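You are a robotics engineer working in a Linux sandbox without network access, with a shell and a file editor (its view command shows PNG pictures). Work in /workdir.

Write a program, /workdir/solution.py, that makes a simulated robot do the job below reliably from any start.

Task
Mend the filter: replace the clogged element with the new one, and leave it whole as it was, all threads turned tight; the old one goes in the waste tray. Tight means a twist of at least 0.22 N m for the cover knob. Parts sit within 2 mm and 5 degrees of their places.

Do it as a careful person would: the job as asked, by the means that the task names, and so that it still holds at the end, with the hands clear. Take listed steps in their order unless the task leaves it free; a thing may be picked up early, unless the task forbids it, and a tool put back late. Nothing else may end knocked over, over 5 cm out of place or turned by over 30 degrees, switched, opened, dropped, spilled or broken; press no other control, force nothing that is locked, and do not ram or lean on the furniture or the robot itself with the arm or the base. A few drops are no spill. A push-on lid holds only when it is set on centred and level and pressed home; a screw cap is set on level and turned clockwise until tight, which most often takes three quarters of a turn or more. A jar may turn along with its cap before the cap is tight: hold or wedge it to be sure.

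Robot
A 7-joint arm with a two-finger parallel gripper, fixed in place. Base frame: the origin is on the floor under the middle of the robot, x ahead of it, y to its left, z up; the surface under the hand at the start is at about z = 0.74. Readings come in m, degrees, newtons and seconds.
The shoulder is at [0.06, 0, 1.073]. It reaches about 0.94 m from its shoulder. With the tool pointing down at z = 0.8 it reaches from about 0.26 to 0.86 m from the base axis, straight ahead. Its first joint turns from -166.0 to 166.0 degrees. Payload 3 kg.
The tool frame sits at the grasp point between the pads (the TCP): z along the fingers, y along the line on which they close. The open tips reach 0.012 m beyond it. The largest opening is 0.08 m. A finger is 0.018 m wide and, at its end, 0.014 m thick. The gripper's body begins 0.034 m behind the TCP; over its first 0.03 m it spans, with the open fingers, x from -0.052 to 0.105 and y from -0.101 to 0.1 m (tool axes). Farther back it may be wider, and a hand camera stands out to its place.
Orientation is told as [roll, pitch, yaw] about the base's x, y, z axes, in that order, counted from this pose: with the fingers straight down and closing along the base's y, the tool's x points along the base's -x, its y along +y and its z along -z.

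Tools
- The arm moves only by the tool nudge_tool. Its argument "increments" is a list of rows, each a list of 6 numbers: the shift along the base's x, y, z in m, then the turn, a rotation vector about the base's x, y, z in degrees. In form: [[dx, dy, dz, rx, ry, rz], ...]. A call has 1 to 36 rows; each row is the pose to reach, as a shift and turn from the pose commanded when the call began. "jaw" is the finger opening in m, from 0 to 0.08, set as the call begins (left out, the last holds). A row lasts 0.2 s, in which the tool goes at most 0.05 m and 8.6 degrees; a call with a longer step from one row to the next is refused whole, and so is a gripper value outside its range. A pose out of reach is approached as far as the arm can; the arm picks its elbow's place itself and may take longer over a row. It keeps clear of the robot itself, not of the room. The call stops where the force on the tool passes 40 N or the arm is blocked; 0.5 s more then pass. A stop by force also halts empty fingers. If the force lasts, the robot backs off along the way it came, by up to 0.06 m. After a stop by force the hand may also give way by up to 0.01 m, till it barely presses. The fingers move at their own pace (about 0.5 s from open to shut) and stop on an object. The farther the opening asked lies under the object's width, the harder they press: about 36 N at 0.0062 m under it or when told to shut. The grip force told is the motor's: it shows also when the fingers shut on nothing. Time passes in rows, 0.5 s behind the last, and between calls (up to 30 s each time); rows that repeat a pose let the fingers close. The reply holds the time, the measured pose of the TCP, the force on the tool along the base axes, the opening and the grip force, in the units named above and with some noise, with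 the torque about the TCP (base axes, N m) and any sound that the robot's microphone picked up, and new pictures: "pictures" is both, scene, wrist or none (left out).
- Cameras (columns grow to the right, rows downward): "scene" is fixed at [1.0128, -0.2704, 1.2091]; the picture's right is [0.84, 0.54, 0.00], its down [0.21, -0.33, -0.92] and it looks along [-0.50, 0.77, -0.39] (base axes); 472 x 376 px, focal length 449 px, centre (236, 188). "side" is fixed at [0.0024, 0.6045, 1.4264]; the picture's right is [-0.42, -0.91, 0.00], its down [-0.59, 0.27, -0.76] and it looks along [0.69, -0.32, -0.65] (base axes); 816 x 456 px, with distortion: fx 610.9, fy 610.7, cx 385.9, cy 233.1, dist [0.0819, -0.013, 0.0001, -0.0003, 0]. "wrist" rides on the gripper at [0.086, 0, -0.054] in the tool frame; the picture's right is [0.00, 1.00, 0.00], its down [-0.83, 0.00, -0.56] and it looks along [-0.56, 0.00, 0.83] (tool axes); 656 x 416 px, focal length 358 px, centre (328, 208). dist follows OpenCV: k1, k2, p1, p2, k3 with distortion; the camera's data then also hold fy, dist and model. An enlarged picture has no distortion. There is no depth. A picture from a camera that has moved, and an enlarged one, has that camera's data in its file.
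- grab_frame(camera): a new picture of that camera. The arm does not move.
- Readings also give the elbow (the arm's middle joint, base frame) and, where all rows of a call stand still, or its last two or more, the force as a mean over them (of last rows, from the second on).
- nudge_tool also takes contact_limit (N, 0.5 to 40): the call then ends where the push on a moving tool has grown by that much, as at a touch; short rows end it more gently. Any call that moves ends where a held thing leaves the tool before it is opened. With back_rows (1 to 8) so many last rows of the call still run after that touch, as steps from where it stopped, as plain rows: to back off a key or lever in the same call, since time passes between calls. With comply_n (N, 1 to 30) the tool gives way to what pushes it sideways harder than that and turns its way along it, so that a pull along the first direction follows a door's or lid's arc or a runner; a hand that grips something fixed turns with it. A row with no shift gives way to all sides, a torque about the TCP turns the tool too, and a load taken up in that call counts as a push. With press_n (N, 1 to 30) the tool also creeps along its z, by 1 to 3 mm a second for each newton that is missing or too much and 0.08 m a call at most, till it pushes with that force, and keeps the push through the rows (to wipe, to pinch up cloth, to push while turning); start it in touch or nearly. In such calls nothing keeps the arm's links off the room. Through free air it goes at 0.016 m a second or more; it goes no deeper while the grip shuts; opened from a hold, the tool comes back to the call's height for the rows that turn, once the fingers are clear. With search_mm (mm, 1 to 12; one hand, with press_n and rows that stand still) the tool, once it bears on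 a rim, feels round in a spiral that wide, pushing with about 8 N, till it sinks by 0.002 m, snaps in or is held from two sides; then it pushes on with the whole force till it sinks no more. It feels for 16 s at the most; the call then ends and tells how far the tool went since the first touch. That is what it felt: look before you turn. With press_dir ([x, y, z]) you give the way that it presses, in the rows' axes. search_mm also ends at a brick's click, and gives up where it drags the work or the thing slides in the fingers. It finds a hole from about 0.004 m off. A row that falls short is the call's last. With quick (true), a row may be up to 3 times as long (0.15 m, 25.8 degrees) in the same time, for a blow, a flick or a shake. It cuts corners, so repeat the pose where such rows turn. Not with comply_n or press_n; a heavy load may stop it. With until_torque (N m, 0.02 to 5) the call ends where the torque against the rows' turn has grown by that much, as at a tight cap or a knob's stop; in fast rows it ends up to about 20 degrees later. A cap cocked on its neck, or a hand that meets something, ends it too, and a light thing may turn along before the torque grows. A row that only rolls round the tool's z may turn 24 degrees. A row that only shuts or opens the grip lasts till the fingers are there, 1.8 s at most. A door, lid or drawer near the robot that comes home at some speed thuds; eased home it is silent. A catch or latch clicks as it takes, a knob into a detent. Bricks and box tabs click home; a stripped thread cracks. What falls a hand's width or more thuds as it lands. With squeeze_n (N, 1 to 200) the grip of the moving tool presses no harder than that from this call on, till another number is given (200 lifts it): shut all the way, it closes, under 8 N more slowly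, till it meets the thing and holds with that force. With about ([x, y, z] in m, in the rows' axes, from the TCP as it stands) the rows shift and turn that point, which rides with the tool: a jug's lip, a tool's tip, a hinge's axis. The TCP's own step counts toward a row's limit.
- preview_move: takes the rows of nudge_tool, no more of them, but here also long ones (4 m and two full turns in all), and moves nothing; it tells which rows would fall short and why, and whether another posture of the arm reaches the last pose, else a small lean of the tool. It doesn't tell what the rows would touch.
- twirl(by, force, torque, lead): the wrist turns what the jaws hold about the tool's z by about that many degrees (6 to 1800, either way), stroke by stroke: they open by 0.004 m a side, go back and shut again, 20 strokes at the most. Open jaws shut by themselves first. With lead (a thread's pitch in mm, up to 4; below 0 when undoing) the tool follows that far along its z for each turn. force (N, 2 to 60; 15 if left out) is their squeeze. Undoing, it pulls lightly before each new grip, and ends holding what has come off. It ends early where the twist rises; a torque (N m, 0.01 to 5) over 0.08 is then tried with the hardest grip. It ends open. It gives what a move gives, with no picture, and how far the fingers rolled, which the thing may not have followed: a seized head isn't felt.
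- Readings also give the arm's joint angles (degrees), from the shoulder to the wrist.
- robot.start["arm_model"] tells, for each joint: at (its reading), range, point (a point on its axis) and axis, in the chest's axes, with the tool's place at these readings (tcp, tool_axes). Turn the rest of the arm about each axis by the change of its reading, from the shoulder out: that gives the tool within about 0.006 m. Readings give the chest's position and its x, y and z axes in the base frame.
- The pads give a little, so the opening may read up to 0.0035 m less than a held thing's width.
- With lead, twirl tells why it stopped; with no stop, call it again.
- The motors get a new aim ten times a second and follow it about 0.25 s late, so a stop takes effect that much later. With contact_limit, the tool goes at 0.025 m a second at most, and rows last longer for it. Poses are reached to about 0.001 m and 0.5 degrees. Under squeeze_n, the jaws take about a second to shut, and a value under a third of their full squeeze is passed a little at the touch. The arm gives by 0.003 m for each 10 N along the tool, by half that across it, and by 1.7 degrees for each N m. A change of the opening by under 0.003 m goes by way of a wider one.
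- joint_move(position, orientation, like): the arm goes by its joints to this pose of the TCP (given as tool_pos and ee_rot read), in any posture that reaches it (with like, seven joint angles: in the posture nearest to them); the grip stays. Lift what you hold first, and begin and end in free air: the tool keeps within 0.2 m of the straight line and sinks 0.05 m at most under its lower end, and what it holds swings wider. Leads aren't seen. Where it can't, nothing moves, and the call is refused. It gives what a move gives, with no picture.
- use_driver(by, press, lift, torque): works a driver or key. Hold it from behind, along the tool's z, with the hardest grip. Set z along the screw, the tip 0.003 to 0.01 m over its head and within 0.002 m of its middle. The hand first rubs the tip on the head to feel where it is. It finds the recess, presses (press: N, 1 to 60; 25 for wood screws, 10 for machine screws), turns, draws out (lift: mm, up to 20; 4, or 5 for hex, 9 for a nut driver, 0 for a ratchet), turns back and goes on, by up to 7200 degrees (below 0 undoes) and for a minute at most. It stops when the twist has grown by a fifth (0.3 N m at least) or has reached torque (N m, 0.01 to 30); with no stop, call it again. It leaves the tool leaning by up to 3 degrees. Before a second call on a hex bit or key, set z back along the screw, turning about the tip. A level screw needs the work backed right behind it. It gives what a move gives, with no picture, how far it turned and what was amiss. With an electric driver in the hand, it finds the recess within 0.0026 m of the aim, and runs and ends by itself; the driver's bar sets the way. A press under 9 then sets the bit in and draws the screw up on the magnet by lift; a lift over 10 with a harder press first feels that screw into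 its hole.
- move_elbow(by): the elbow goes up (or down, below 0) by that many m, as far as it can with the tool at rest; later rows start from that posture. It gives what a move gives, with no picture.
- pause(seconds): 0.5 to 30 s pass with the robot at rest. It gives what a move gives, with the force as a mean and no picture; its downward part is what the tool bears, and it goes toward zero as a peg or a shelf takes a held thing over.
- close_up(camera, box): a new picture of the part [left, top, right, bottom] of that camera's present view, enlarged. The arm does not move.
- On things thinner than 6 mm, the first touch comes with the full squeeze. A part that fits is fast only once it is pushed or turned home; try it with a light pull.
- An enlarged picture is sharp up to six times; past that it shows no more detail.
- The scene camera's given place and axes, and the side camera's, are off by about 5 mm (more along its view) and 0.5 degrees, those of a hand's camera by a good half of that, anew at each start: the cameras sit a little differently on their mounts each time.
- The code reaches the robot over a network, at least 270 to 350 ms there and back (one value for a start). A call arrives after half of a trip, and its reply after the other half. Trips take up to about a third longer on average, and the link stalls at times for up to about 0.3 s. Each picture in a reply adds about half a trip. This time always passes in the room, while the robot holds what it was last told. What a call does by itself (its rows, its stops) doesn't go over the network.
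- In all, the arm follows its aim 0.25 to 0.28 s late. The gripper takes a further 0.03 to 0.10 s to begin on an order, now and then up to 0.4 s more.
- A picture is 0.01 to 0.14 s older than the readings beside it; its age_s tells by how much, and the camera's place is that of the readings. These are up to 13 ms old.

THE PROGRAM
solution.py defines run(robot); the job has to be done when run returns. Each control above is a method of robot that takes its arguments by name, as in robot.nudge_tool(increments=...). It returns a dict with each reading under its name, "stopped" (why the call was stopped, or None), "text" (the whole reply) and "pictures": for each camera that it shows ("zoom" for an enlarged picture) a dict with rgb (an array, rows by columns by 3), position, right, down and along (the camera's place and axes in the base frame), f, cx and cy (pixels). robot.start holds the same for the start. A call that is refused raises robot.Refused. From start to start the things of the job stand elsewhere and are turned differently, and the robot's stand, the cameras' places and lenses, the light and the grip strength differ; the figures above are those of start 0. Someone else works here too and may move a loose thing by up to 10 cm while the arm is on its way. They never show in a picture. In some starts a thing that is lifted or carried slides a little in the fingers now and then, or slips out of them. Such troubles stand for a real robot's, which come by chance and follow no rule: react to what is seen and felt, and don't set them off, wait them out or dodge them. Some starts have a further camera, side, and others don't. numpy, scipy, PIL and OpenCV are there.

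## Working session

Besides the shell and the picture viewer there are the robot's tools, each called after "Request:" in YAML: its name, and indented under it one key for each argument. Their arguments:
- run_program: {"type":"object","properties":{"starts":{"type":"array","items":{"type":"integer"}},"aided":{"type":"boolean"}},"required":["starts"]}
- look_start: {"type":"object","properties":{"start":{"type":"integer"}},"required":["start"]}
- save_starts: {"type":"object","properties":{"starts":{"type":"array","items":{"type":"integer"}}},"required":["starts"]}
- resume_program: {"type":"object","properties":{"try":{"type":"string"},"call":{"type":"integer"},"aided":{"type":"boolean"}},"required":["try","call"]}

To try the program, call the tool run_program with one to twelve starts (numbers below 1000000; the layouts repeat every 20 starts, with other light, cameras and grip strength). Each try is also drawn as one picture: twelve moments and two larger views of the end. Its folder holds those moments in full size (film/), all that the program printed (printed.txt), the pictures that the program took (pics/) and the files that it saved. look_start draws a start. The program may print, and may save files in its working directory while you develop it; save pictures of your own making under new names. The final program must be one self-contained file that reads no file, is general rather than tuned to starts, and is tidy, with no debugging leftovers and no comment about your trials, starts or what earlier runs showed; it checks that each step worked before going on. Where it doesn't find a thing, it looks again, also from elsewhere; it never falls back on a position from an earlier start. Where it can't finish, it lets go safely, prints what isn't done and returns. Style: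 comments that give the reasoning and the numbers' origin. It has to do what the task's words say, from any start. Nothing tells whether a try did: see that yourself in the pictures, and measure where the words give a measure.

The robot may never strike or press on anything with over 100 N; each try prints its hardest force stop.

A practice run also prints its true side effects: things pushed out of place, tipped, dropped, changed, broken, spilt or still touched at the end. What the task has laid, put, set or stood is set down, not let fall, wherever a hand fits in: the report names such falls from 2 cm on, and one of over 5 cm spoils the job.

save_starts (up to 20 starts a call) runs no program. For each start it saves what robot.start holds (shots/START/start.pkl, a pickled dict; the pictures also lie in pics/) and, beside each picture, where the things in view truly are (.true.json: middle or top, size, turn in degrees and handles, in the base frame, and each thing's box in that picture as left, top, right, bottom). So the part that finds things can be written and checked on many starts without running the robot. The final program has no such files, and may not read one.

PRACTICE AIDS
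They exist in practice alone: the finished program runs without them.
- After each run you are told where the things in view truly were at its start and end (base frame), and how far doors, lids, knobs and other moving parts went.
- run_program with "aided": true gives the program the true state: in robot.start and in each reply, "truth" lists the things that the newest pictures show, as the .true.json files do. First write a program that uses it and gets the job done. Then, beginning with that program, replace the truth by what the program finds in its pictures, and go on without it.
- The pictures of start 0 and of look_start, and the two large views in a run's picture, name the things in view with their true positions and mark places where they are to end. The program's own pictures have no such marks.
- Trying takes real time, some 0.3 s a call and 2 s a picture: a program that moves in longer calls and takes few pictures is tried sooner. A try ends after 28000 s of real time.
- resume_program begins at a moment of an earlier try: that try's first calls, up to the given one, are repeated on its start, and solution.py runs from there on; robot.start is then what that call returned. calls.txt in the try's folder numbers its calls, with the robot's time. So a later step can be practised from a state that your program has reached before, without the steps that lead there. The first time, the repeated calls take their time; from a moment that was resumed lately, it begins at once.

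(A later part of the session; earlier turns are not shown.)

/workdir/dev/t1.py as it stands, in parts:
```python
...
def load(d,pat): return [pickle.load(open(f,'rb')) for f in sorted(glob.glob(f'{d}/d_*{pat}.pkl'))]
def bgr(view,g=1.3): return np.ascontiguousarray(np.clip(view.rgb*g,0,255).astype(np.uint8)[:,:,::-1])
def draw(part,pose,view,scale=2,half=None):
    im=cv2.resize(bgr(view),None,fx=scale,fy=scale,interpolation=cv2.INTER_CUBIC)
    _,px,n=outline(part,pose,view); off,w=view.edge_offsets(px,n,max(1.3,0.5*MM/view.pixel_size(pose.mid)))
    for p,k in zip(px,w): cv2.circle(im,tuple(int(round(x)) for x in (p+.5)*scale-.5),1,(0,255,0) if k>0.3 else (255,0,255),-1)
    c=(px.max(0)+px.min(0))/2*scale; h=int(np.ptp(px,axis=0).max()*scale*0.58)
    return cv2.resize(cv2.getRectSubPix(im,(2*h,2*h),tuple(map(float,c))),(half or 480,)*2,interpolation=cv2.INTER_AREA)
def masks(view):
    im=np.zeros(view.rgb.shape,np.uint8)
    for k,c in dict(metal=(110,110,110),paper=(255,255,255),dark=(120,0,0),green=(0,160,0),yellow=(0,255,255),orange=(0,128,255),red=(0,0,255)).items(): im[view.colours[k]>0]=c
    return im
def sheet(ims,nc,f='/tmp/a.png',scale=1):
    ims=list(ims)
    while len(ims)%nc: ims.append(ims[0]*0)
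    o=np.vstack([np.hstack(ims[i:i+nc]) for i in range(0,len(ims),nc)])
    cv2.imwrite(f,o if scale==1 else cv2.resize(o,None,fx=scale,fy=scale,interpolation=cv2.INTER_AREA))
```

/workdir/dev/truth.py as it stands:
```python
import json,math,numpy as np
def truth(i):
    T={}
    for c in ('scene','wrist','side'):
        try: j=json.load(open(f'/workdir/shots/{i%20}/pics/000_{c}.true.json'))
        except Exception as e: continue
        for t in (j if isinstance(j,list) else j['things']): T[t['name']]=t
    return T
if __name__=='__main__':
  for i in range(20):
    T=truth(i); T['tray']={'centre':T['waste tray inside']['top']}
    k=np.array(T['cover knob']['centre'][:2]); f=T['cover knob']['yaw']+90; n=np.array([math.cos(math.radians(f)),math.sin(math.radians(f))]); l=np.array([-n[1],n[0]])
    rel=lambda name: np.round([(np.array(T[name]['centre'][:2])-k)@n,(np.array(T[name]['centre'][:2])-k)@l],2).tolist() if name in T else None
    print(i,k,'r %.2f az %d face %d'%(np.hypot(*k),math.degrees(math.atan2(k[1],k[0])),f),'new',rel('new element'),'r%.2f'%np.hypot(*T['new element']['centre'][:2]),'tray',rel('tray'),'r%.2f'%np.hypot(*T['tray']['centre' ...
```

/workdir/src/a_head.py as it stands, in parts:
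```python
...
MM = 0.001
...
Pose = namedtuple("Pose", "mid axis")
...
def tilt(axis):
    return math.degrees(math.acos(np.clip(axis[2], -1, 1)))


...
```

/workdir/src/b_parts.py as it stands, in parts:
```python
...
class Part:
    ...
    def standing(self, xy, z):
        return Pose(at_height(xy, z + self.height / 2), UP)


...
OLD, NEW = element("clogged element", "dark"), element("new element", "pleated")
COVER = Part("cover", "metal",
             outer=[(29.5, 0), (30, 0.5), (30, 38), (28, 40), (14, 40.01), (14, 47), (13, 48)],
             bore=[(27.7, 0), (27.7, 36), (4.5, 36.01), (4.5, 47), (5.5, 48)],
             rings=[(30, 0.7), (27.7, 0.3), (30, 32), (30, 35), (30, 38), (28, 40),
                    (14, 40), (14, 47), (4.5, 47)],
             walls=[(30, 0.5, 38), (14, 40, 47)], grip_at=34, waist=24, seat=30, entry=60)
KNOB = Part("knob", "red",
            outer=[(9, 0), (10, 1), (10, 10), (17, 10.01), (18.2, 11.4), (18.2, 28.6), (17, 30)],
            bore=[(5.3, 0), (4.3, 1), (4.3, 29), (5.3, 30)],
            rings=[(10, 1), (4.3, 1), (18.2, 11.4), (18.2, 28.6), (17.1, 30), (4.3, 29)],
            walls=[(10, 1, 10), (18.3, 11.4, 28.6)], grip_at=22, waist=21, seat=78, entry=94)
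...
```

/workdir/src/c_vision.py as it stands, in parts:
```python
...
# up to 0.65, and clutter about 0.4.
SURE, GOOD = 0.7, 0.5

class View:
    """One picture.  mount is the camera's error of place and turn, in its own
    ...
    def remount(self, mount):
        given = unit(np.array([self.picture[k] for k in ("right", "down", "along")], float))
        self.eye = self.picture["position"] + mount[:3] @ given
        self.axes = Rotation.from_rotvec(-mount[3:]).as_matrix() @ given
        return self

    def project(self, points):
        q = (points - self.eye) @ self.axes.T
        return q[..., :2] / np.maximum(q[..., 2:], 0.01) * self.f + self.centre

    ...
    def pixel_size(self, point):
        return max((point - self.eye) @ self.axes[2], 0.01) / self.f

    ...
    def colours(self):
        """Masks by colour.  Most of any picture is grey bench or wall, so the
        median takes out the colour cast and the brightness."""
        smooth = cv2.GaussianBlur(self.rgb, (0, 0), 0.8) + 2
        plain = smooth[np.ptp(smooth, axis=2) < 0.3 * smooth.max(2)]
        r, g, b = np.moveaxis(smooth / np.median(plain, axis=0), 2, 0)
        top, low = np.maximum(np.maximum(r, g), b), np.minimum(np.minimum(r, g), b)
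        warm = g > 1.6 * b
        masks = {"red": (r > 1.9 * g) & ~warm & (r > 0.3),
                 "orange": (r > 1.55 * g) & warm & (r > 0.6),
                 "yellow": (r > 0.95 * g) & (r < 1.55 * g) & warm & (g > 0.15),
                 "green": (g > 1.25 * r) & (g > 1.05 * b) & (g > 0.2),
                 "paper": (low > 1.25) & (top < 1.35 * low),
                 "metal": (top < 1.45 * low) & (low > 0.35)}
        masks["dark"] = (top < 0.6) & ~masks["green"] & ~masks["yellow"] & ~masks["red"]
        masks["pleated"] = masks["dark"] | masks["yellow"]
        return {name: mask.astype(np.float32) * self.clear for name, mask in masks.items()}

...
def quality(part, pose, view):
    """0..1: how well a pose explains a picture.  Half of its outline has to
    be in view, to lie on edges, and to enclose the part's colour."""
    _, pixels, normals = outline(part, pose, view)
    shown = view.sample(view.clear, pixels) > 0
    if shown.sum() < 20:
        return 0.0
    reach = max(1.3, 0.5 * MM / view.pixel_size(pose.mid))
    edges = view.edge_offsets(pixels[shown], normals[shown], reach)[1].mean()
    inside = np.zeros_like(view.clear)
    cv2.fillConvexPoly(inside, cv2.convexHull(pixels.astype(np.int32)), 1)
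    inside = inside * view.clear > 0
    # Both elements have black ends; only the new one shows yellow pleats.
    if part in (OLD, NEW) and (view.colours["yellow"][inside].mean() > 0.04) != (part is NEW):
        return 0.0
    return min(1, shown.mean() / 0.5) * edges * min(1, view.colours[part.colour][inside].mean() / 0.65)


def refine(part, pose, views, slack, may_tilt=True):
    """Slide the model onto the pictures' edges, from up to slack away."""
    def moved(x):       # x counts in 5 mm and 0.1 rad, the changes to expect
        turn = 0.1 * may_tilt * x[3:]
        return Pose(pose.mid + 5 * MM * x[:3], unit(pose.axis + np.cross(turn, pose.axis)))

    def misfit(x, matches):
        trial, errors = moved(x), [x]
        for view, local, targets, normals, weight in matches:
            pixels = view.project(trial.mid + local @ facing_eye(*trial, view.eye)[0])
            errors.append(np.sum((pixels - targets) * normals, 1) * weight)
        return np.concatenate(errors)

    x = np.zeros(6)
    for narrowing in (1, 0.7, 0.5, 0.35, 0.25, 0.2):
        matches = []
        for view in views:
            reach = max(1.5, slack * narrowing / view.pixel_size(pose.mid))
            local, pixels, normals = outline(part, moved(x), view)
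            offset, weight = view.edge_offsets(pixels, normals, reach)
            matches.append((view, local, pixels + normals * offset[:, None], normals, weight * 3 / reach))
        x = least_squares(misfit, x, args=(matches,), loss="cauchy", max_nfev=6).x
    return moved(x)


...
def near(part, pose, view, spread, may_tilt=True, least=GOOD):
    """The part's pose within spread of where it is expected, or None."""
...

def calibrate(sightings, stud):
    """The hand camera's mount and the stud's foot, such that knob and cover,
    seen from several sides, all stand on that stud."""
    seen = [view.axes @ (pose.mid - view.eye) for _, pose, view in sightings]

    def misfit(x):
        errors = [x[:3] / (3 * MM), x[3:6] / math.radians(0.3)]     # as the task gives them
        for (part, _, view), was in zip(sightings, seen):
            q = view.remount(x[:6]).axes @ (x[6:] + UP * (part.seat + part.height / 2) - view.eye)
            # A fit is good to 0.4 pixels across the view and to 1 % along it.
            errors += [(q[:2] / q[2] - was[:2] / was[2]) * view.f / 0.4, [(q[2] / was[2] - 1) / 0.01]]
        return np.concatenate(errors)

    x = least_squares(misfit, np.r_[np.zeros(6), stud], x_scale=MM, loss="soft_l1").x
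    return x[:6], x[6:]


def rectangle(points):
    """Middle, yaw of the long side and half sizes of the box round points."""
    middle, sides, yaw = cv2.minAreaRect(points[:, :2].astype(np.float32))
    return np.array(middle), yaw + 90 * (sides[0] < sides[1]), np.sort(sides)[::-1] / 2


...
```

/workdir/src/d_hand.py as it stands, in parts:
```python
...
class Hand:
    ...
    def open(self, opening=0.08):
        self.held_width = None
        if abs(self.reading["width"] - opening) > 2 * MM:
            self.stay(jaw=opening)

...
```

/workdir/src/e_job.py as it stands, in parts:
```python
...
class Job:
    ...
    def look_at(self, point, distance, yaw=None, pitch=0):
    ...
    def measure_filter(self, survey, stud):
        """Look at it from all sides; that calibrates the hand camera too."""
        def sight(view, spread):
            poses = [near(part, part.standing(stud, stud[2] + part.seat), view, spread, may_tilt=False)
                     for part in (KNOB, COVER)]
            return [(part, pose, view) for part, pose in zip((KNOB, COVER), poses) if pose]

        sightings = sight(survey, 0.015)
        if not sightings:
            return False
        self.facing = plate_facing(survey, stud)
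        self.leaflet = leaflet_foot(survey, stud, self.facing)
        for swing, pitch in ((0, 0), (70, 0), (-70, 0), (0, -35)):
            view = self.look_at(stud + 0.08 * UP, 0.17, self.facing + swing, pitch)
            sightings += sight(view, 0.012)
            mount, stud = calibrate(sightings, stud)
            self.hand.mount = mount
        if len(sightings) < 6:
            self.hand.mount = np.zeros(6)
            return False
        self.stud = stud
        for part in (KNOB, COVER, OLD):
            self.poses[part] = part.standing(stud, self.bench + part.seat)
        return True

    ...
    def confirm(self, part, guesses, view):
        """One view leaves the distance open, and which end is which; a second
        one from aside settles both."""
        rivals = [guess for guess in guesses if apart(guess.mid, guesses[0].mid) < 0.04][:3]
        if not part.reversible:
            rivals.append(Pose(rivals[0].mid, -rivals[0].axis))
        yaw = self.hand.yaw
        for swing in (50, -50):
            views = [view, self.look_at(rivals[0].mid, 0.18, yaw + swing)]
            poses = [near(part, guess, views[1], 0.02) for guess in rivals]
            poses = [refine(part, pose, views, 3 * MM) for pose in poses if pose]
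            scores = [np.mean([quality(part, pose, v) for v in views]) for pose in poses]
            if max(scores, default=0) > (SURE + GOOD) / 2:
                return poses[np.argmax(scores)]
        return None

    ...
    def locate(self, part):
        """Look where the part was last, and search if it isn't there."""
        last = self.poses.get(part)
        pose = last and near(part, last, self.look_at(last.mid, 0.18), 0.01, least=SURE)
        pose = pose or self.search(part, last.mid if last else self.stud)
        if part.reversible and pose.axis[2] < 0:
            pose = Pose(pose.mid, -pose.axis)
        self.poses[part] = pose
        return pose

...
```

```bash
cd /workdir; cat > dev/nv.py <<'E'
# nv.py dir n n n : show logged near() calls
exec(open('/workdir/dev/t1.py').read())
P={p.name:p for p in (KNOB,COVER,NEW,OLD)}
def get(D,n):
    d=pickle.load(open(f'{D}/n_{int(n):03d}.pkl','rb')); return P[d['part']],Pose(*d['pose']),View(d['pic'],d['mount'],d['hidden'],d['stud']),d
if __name__=='__main__':
    ims=[]
    for n in sys.argv[2:]:
        part,pose,v,d=get(sys.argv[1],n); r=near(part,pose,v,d['spread'],least=0.05) or pose
        print(n,part.name,np.round(r.mid*1000,1),round(tilt(r.axis),1),round(quality(part,r,v),2),round(v.faint,3))
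        ims+=[cv2.resize(bgr(v),(520,330)),cv2.resize(masks(v),(520,330)),draw(part,r,v,3,330)]
    sheet([np.hstack(ims[i:i+3]) for i in range(0,len(ims),3)],1)
E
python3 dev/nv.py runs/013_start3 44 45 34 56 8
```

```text
44 clogged element [ 661.9 -377.5  874.9] 0.7 0.0 0.01
45 clogged element [ 661.9 -377.5  874.9] 0.7 0.0 0.01
34 clogged element [589.1 -47.5 773.5] 0.9 0.67 0.01
56 new element [588.4 -46.8 774.3] 1.1 0.69 0.01
8 cover [590.3 -48.9 790. ] 0.1 0.58 0.01
```

View /tmp/a.png

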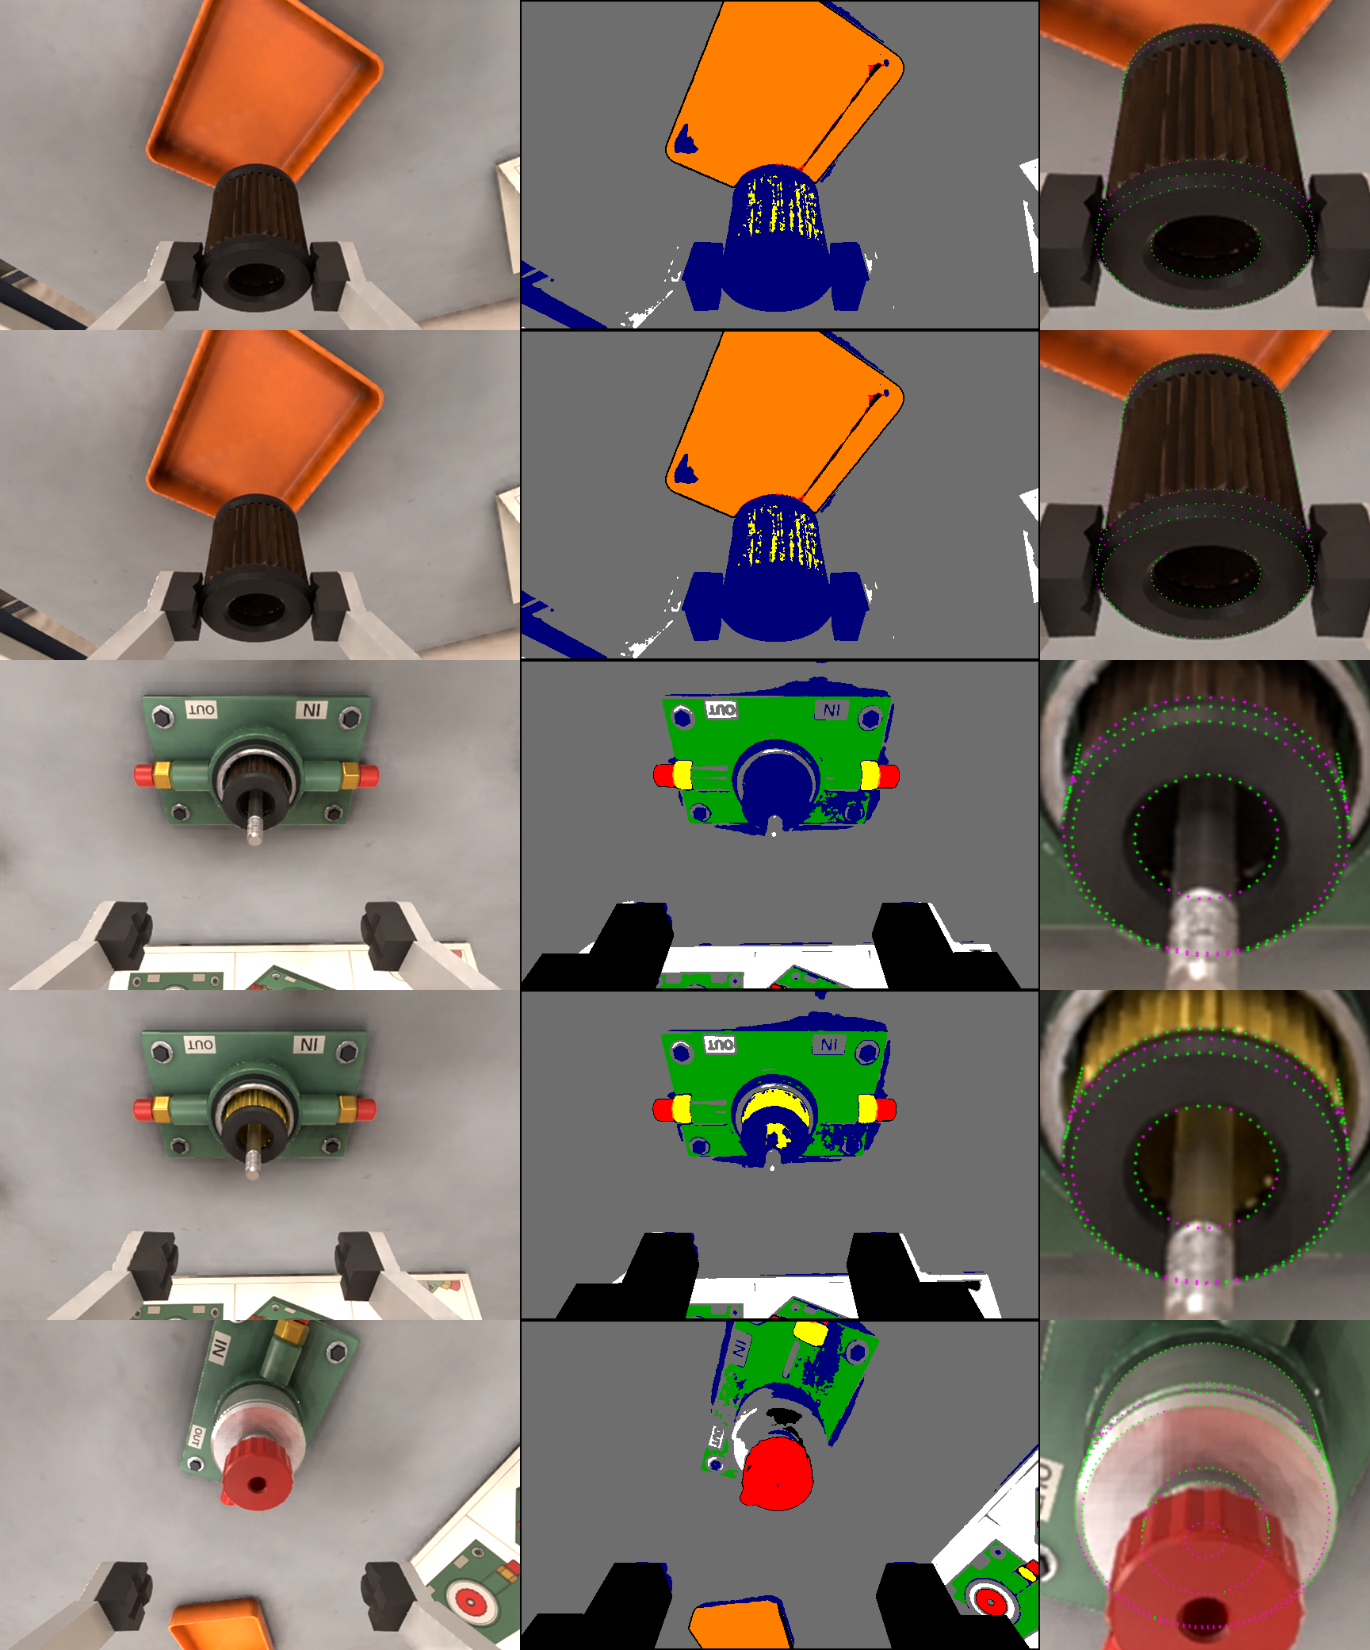

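```bash
cd /workdir; cat > dev/sub.py <<'E'
def sub(f,a,b):
    f={'a':'a_head','b':'b_parts','c':'c_vision','d':'d_hand','e':'e_job'}.get(f,f); f=f'/workdir/src/{f}.py' if '/' not in f else f
    s=open(f).read(); assert s.count(a)>=1,(f,a); open(f,'w').write(s.replace(a,b))
def between(f,a,b,new):
    f={'a':'a_head','b':'b_parts','c':'c_vision','d':'d_hand','e':'e_job'}.get(f,f); f=f'/workdir/src/{f}.py' if '/' not in f else f
    s=open(f).read(); i=s.index(a); j=s.index(b,i+1) if b else len(s); open(f,'w').write(s[:i]+new+s[j:])
E
python3 - <<'E'
import sys; sys.path.insert(0,'dev')
from sub import *
sub('c','"yellow": (r > 0.95 * g) & (r < 1.55 * g) & warm & (g > 0.15)','"yellow": (r > 0.95 * g) & (r < 1.45 * g) & (g > 1.9 * b) & (g > 0.15)')
between('c','''    inside = np.zeros_like(view.clear)
    cv2.fillConvexPoly(inside, cv2.convexHull(pixels''','def refine','''    score = min(1, shown.mean() / 0.5) * edges
    if np.linalg.norm(pose.mid - view.eye) < 0.13:
        return score    # at the fingers edges are enough, and colours are mirrored
    inside = np.zeros_like(view.clear)
    cv2.fillConvexPoly(inside, cv2.convexHull(pixels.astype(np.int32)), 1)
    inside = inside * view.clear > 0
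    # Both elements have black ends; only the new one shows yellow pleats.
    yellow = view.colours["yellow"][inside].mean()
    if part is NEW and yellow < 0.04 or part is OLD and yellow > 0.08:
        return 0.0
    return score * min(1, view.colours[part.colour][inside].mean() / 0.65)


''')
between('c','def calibrate','def rectangle','''def calibrate(sightings, stud):
    """The hand camera's mount and the stud's foot, such that knob and cover
    stand on that stud.  A sighting holds a part's middle in the view's axes."""
    def misfit(x):
        errors = [x[:3] / (3 * MM), x[3:6] / math.radians(0.3)]     # as the task gives them
        for part, seen, view in sightings:
            q = view.remount(x[:6]).own(part.standing(x[6:], x[8] + part.seat).mid)
            # A fit is good to 0.4 pixels across the view and to 1 % along it.
            errors += [(q[:2] / q[2] - seen[:2] / seen[2]) * view.f / 0.4, [(q[2] / seen[2] - 1) / 0.01]]
        return np.concatenate(errors)

    x = least_squares(misfit, np.r_[np.zeros(6), stud], x_scale=MM, loss="soft_l1").x
    return x[:6], x[6:]


''')
sub('c','''    def project(self, points):
        q = (points - self.eye) @ self.axes.T
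''','''    def own(self, points):
        return (points - self.eye) @ self.axes.T

    def project(self, points):
        q = self.own(points)
''')
sub('c','max((point - self.eye) @ self.axes[2], 0.01)','max(self.own(point)[2], 0.01)')
between('e','        def sight(view, spread):','        sightings = sight(survey','''        def sight(view, spread):     # the knob hides a third of the cover
            poses = {part: near(part, part.standing(stud, stud[2] + part.seat), view, spread, False, least)
                     for part, least in ((KNOB, GOOD), (COVER, 0.8 * GOOD))}
            return [(part, view.own(pose.mid), view) for part, pose in poses.items() if pose]

''')
sub('e','''        pose = last and near(part, last, self.look_at(last.mid, 0.18), 0.01, least=SURE)
''','''        least = FAIR if part.reversible else SURE
        pose = last and near(part, last, self.look_at(last.mid, 0.18), 0.01, least=least)
''')
sub('e','(SURE + GOOD) / 2','FAIR'); sub('c','SURE, GOOD = 0.7, 0.5','SURE, FAIR, GOOD = 0.7, 0.58, 0.5')
E
cat > dev/t10.py <<'E'
exec(open('/workdir/dev/nv.py').read().split("if __name__")[0])
D=sys.argv[1]; S=[]
for n in range(1,11):
    part,pose,v,d=get(D,n); S.append((part,v.own(d['res'][0]),v))
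m,stud=calibrate(S,np.array([*d['res'][0][:2],0.74])); print(np.round(m[:3]*1000,2),np.degrees(m[3:]).round(2),stud)
for part,seen,v in S: print(part.name,np.round(1000*(v.own(part.standing(stud,stud[2]+part.seat).mid)-seen),2))
for n in sys.argv[2:]:
    part,pose,v,d=get(D,n); v.remount(m); r=near(part,pose,v,d['spread']); print(n,part.name,np.round(1000*(r.mid-d['truth']['centre']),1),np.round(np.degrees(r.axis[:2]),1),round(quality(part,r,v),2))
E
python3 dev/t10.py runs/013_start3 18 19 20 26 27 28 34 41 42 44 49 50 51 56 97
```

```text
[ 1.64  0.66 -3.86] [-0.24 -0.08 -0.03] [ 0.58951718 -0.04940724  0.73960172]
knob [-0.1   0.18 -2.26]
cover [ 0.09  0.39 -5.31]
knob [ 0.13  0.37 -0.98]
cover [0.03 0.03 0.3 ]
knob [ 0.   -0.12 -0.67]
cover [-0.13 -0.17  0.29]
knob [-0.18  0.02 -0.58]
cover [-0.12  0.08 -0.1 ]
knob [ 0.08 -0.16  2.24]
cover [ 0.11  0.23 -0.75]
18 knob [-0.4  0.5 -1.2] [ 0.7 -0.2] 0.83
19 knob [-0.3  0.5  0.1] [ 0.4 -0.1] 0.72
20 knob [-0.7  0.3  0.4] [ 0.3 -0. ] 0.78
26 cover [-0.5  0.6 -0.2] [-0.1 -0.2] 0.82
27 cover [-0.3  0.6  0.2] [ 0. -0.] 0.88
28 cover [-0.6  1.3  0.1] [-0.  -0.1] 0.86
34 clogged element [ 0.1  0.7 -1.8] [-0.2 -0.6] 0.64
41 clogged element [-0.2  0.4 -0.1] [-0.1 -0. ] 0.8
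42 clogged element [-0.4  0.4  0.3] [-0.1  1. ] 0.76
44 clogged element [ 0.   0.6 -0. ] [0.8 0.9] 0.78
49 new element [-0.5  0.5 -1.2] [0.3 0.1] 0.77
50 new element [-0.9  0.6  0.2] [ 0.2 -0.1] 0.87
51 new element [-1.1  0.8  0.4] [ 0.1 -0.4] 0.85
56 new element [-0.7  1.2 -0.8] [ 0.3 -0.5] 0.69
97 knob [-1.4  0.6 -0. ] [ 1.7 -0.6] 0.84
```

```bash
cd /workdir && ls && wc -l src/*.py && cat dev/mk.sh && cat dev/debug.py && cat dev/sub.py
```

```text
__pycache__
dev
pics
runs
shots
solution.py
src
start0
   89 src/a_head.py
   95 src/b_parts.py
  336 src/c_vision.py
  150 src/d_hand.py
  537 src/e_job.py
 1207 total
#!/bin/bash
# mk.sh [extra files]: build solution.py
cd /workdir; cat src/*.py "$@" > solution.py; python3 -m py_compile solution.py && wc -l solution.py


# ======================= development logging only
import pickle as _pk, sys as _sys, time as _time
_log=open('log.txt','w'); _st=dict(n=0,truth={},job=None)
_names={KNOB:'cover knob',COVER:'filter cover',NEW:'new element',OLD:'clogged element'}
def _L(*a): print(*a,file=_log,flush=True)
def _r(v,k=1000,d=1): return np.round(np.array(v,float)*k,d).tolist()
def _P(p): return None if p is None else '%s tilt %.1f@%d'%(_r(p.mid),tilt(p.axis),bearing(p.axis))
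class _Robot:
    def __init__(s,r): s.r=r; s.start=r.start; s.Refused=r.Refused; s.n=0
    def __getattr__(s,name):
        def f(**k):
            r=getattr(s.r,name)(**k); s.n+=1
            for t in r.get('truth',[]): _st['truth'][t['name']]=t
            if name not in('grab_frame','preview_move'):
                kk={a:b for a,b in k.items() if a!='increments'}
                ex=[l for l in r['text'].split('\n') if l.startswith(('out of','fingers rolled','sound','heard','felt','search','press'))or 'hear' in l or 'sound' in l]
                _L('   #%d'%s.n,name[:5],len(k.get('increments',[])),kk or '',r['clock'],_r(r['tool_pos']),r['ee_rot'],'F',r['wrist_force'],'w',r['width'],(r['stopped'] or '')[:110],ex or '')
            elif name=='preview_move' and 'short' in r['text']: _L('   #%d preview short'%s.n)
            return r
        return f
def _wrapf(name):
    g=globals()[name]
    def f(part,pose,view,spread,*a,**k):
        r=g(part,pose,view,spread,*a,**k); t=_st['truth'].get(_names[part])
        _st['n']+=1
        q=quality(part,r,view) if r else 0
        if _SAVE or q<0.65: _pk.dump(dict(part=part.name,pose=tuple(pose),pic=view.picture,mount=_st['job'].hand.mount,hidden=view.hidden,stud=view.stud,spread=spread,res=r and tuple(r),truth=t),open('n_%03d.pkl'%_st['n'],'wb'))
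        _L('  near',_st['n'],part.name,_P(r),'q %.2f'%q,'moved',r and _r(r.mid-pose.mid),('err %s tilt %s'%(_r(r.mid-t['centre']),t['tilt']) if r and t else ''))
        return r
    globals()[name]=f
_SAVE=False
_wrapf('near')
def _wrapm(name,show=lambda j,r:r):
    g=getattr(Job,name)
    def f(self,*a,**k):
        _st['job']=self
        _L('>',name,*[x.name if isinstance(x,Part) else _P(x) if isinstance(x,Pose) else _r(x) if isinstance(x,np.ndarray) else round(x,1) if isinstance(x,float) else '' for x in a],'#%d'%self.robot.n)
        r=g(self,*a,**k); _L('<',name,show(self,r)); return r
    setattr(Job,name,f)
for _n in 'put_aside discard fit tighten grasp unscrew set_down lower_onto_stud plan_grip check_waste take'.split(): _wrapm(_n)
for _n in 'search confirm'.split(): _wrapm(_n,lambda j,r:_P(r))
_wrapm('guesses',lambda j,r:[_P(p) for p in r[:3]])
_wrapm('find_tray',lambda j,r:j.tray)
_wrapm('measure_filter',lambda j,r:(r,_r(j.stud),_r(j.hand.mount[:3]),_r(j.hand.mount[3:],57.3,2),round(j.facing,1),j.leaflet and _r(j.leaflet,d=0)))
_run=run
def run(robot):
    _run(_Robot(robot))
def sub(f,a,b):
    f={'a':'a_head','b':'b_parts','c':'c_vision','d':'d_hand','e':'e_job'}.get(f,f); f=f'/workdir/src/{f}.py' if '/' not in f else f
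    s=open(f).read(); assert s.count(a)>=1,(f,a); open(f,'w').write(s.replace(a,b))
def between(f,a,b,new):
    f={'a':'a_head','b':'b_parts','c':'c_vision','d':'d_hand','e':'e_job'}.get(f,f); f=f'/workdir/src/{f}.py' if '/' not in f else f
    s=open(f).read(); i=s.index(a); j=s.index(b,i+1) if b else len(s); open(f,'w').write(s[:i]+new+s[j:])
```

```bash
cd /workdir && cat src/a_head.py src/b_parts.py
```

```text
"""Replace the clogged element of a coolant filter.

The leaflet gives the build: element over the centre stud, cover over the
element, knob screwed onto the stud.  So: undo the knob, put knob and cover
aside, stand the old element in the tray, and build up again with the new one.

All four loose parts are bodies of revolution, so one edge model finds them on
the bench, on the stud and between the fingers.  Every part is looked at again
just before the fingers shut and just before it is fitted, because it may have
been moved or may have slid.  A dropped part is searched for, and stood up
again if it lies.  Lengths are in m, forces in N, angles in degrees.
"""
import math
from collections import namedtuple
from functools import cached_property

import cv2
import numpy as np
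from scipy.ndimage import map_coordinates
from scipy.optimize import least_squares
from scipy.spatial.transform import Rotation

MM = 0.001
UP = np.array([0.0, 0.0, 1.0])

# The middle of a part and the direction from its foot to its top.
Pose = namedtuple("Pose", "mid axis")


class Dropped(Exception):
    """The part has left the fingers."""


class Stuck(Exception):
    """The job can't go on."""


def unit(v):
    return v / np.maximum(np.linalg.norm(v, axis=-1, keepdims=True), 1e-9)


def heading(yaw):
    return np.array([math.cos(math.radians(yaw)), math.sin(math.radians(yaw)), 0.0])


def bearing(v):
    return math.degrees(math.atan2(v[1], v[0]))


def wrap(angle):
    return (angle + 180) % 360 - 180


def tilt(axis):
    return math.degrees(math.acos(np.clip(axis[2], -1, 1)))


def lean(axis, yaw):
    """The angle from straight up to an axis, towards the heading yaw."""
    return math.degrees(math.atan2(axis @ heading(yaw), axis[2]))


def at_height(p, z):
    return np.array([p[0], p[1], z])


def apart(p, q):
    """Level distance between two points."""
    return math.hypot(p[0] - q[0], p[1] - q[1])


def grid(*axes):
    return np.stack(np.meshgrid(*axes, indexing="ij"), -1).reshape(-1, len(axes))


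def circle(radius, z, count=24):
    a = np.linspace(0, 2 * np.pi, count, endpoint=False)
    return np.c_[radius * np.cos(a), radius * np.sin(a), z + 0 * a]


def span(half):
    """From -half to half, in steps of 6 mm at most."""
    return np.linspace(-half, half, math.ceil(half / 0.003) + 1)


def level_axes(yaw):
    return np.array([heading(yaw), heading(yaw + 90), UP])


# ---------------------------------------------------------------- the parts
# All sizes were measured in enlarged pictures of the things.

class Part:
    """A body of revolution, given in mm as (radius, height above its foot).

    outer and bore are its profile, rings the circles that show as edges and
    walls (radius, from, to) the cylinders whose sides show as its outline.
    grip_at is the TCP's height over the foot for fitting it, and waist that
    for turning it over.  seat is the foot's height over the bench when it is
    fitted, and entry that at which it first needs to be in line.
    """

    def __init__(self, name, colour, outer, bore, rings, walls, grip_at, waist, seat, entry):
        self.name, self.colour = name, colour
        self.outer, self.bore = np.array(outer) * MM, np.array(bore) * MM
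        self.rings, self.walls = np.array(rings) * MM, np.array(walls) * MM
        self.radius, self.height = self.outer.max(0)
        self.grip_at, self.waist, self.seat, self.entry = np.array([grip_at, waist, seat, entry]) * MM
        self.reversible = outer[0][0] == outer[-1][0]

    def edges(self, out, above, spacing):
        """Edge points and their tangents, as an eye at (out, 0, above) sees
        them.  The origin is the part's middle, z its axis."""
        points = [circle(r, z, max(12, int(2 * np.pi * r / spacing))) for r, z in self.rings]
        tangents = [unit(np.cross(UP, ring)) for ring in points]
        for r, low, high in self.walls[self.walls[:, 0] < out]:
            z = np.arange(low + spacing / 2, high, spacing)
            for a in (math.acos(r / out), -math.acos(r / out)):
                points.append(np.c_[r * math.cos(a) + 0 * z, r * math.sin(a) + 0 * z, z])
                tangents.append(np.tile(UP, (len(z), 1)))
        points, tangents = np.vstack(points), np.vstack(tangents)
        # A point is hidden if its line of sight runs through the material.
        sight = unit([out, 0, above + self.height / 2] - points)
        probe = points[:, None] + sight[:, None] * np.geomspace(1.5 * MM, 0.07, 40)[:, None]
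        r, z = np.hypot(probe[..., 0], probe[..., 1]), probe[..., 2]
        solid = ((r < np.interp(z, *self.outer.T[::-1], left=0, right=0) - 0.1 * MM)
                 & (r > np.interp(z, *self.bore.T[::-1]) + 0.1 * MM))
        seen = ~solid.any(1)
        return points[seen] - UP * self.height / 2, tangents[seen]

    def surface(self, pose):
        heights = np.linspace(0, self.height, 7)
        points = np.vstack([circle(np.interp(z, *self.outer.T[::-1]), z - self.height / 2) for z in heights])
        return pose.mid + points @ facing_eye(*pose, np.zeros(3))[0]

    def extent(self, axis, way=-UP):
        """How far the part reaches from its middle in a direction."""
        c = (axis @ way)[..., None]
        r, z = self.outer.T
        return (r * np.sqrt(np.maximum(1 - c * c, 0)) + (z - self.height / 2) * c).max(-1)

    def bottom(self, pose):
        return pose.mid[2] - self.extent(pose.axis)

    def standing(self, xy, z):
        return Pose(at_height(xy, z + self.height / 2), UP)


def element(name, colour):
    return Part(name, colour,
                outer=[(18.6, 0), (20, 1.4), (20, 44.6), (18.6, 46)],
                bore=[(11.5, 0), (10, 1.5), (10, 44.5), (11.5, 46)],
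                rings=[(18.6, 0), (20, 1.4), (20, 4.5), (20, 41.5), (20, 44.6), (18.6, 46),
                       (10, 1.5), (10, 44.5)],
                walls=[(20, 1, 45)], grip_at=44, waist=23, seat=14, entry=38)


OLD, NEW = element("clogged element", "dark"), element("new element", "pleated")
COVER = Part("cover", "metal",
             outer=[(29.5, 0), (30, 0.5), (30, 38), (28, 40), (14, 40.01), (14, 47), (13, 48)],
             bore=[(27.7, 0), (27.7, 36), (4.5, 36.01), (4.5, 47), (5.5, 48)],
             rings=[(30, 0.7), (27.7, 0.3), (30, 32), (30, 35), (30, 38), (28, 40),
                    (14, 40), (14, 47), (4.5, 47)],
             walls=[(30, 0.5, 38), (14, 40, 47)], grip_at=34, waist=24, seat=30, entry=60)
KNOB = Part("knob", "red",
            outer=[(9, 0), (10, 1), (10, 10), (17, 10.01), (18.2, 11.4), (18.2, 28.6), (17, 30)],
            bore=[(5.3, 0), (4.3, 1), (4.3, 29), (5.3, 30)],
            rings=[(10, 1), (4.3, 1), (18.2, 11.4), (18.2, 28.6), (17.1, 30), (4.3, 29)],
            walls=[(10, 1, 10), (18.3, 11.4, 28.6)], grip_at=22, waist=21, seat=78, entry=94)

BENCH = 0.74            # as the task gives it; measured again from the filter
STUD_TOP, WELL_RIM = 0.094, 0.038       # over the bench
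THREAD_START = 0.087    # over the bench: where the loose knob's foot rests
THREAD_LEAD = 1.25      # mm a turn, as for any M8 thread
TRAY_FLOOR, TRAY_RIM, TRAY_HALF = 0.004, 0.03, np.array([0.075, 0.06])
LEAFLET_DEPTH, LEAFLET_HEIGHT = 0.19, 0.265

# The fixed base as the hand has to avoid it, in axes ahead, left, up: plate,
# pipes, head and stud.
BASE = np.vstack([grid(span(0.05), span(0.068), [0.008]), grid(span(0.012), span(0.09), [0.035]),
                  circle(0.035, 0.03, 40), circle(0.027, WELL_RIM, 30)])
STUD = grid([0], [0], np.linspace(0.04, STUD_TOP, 10))
```

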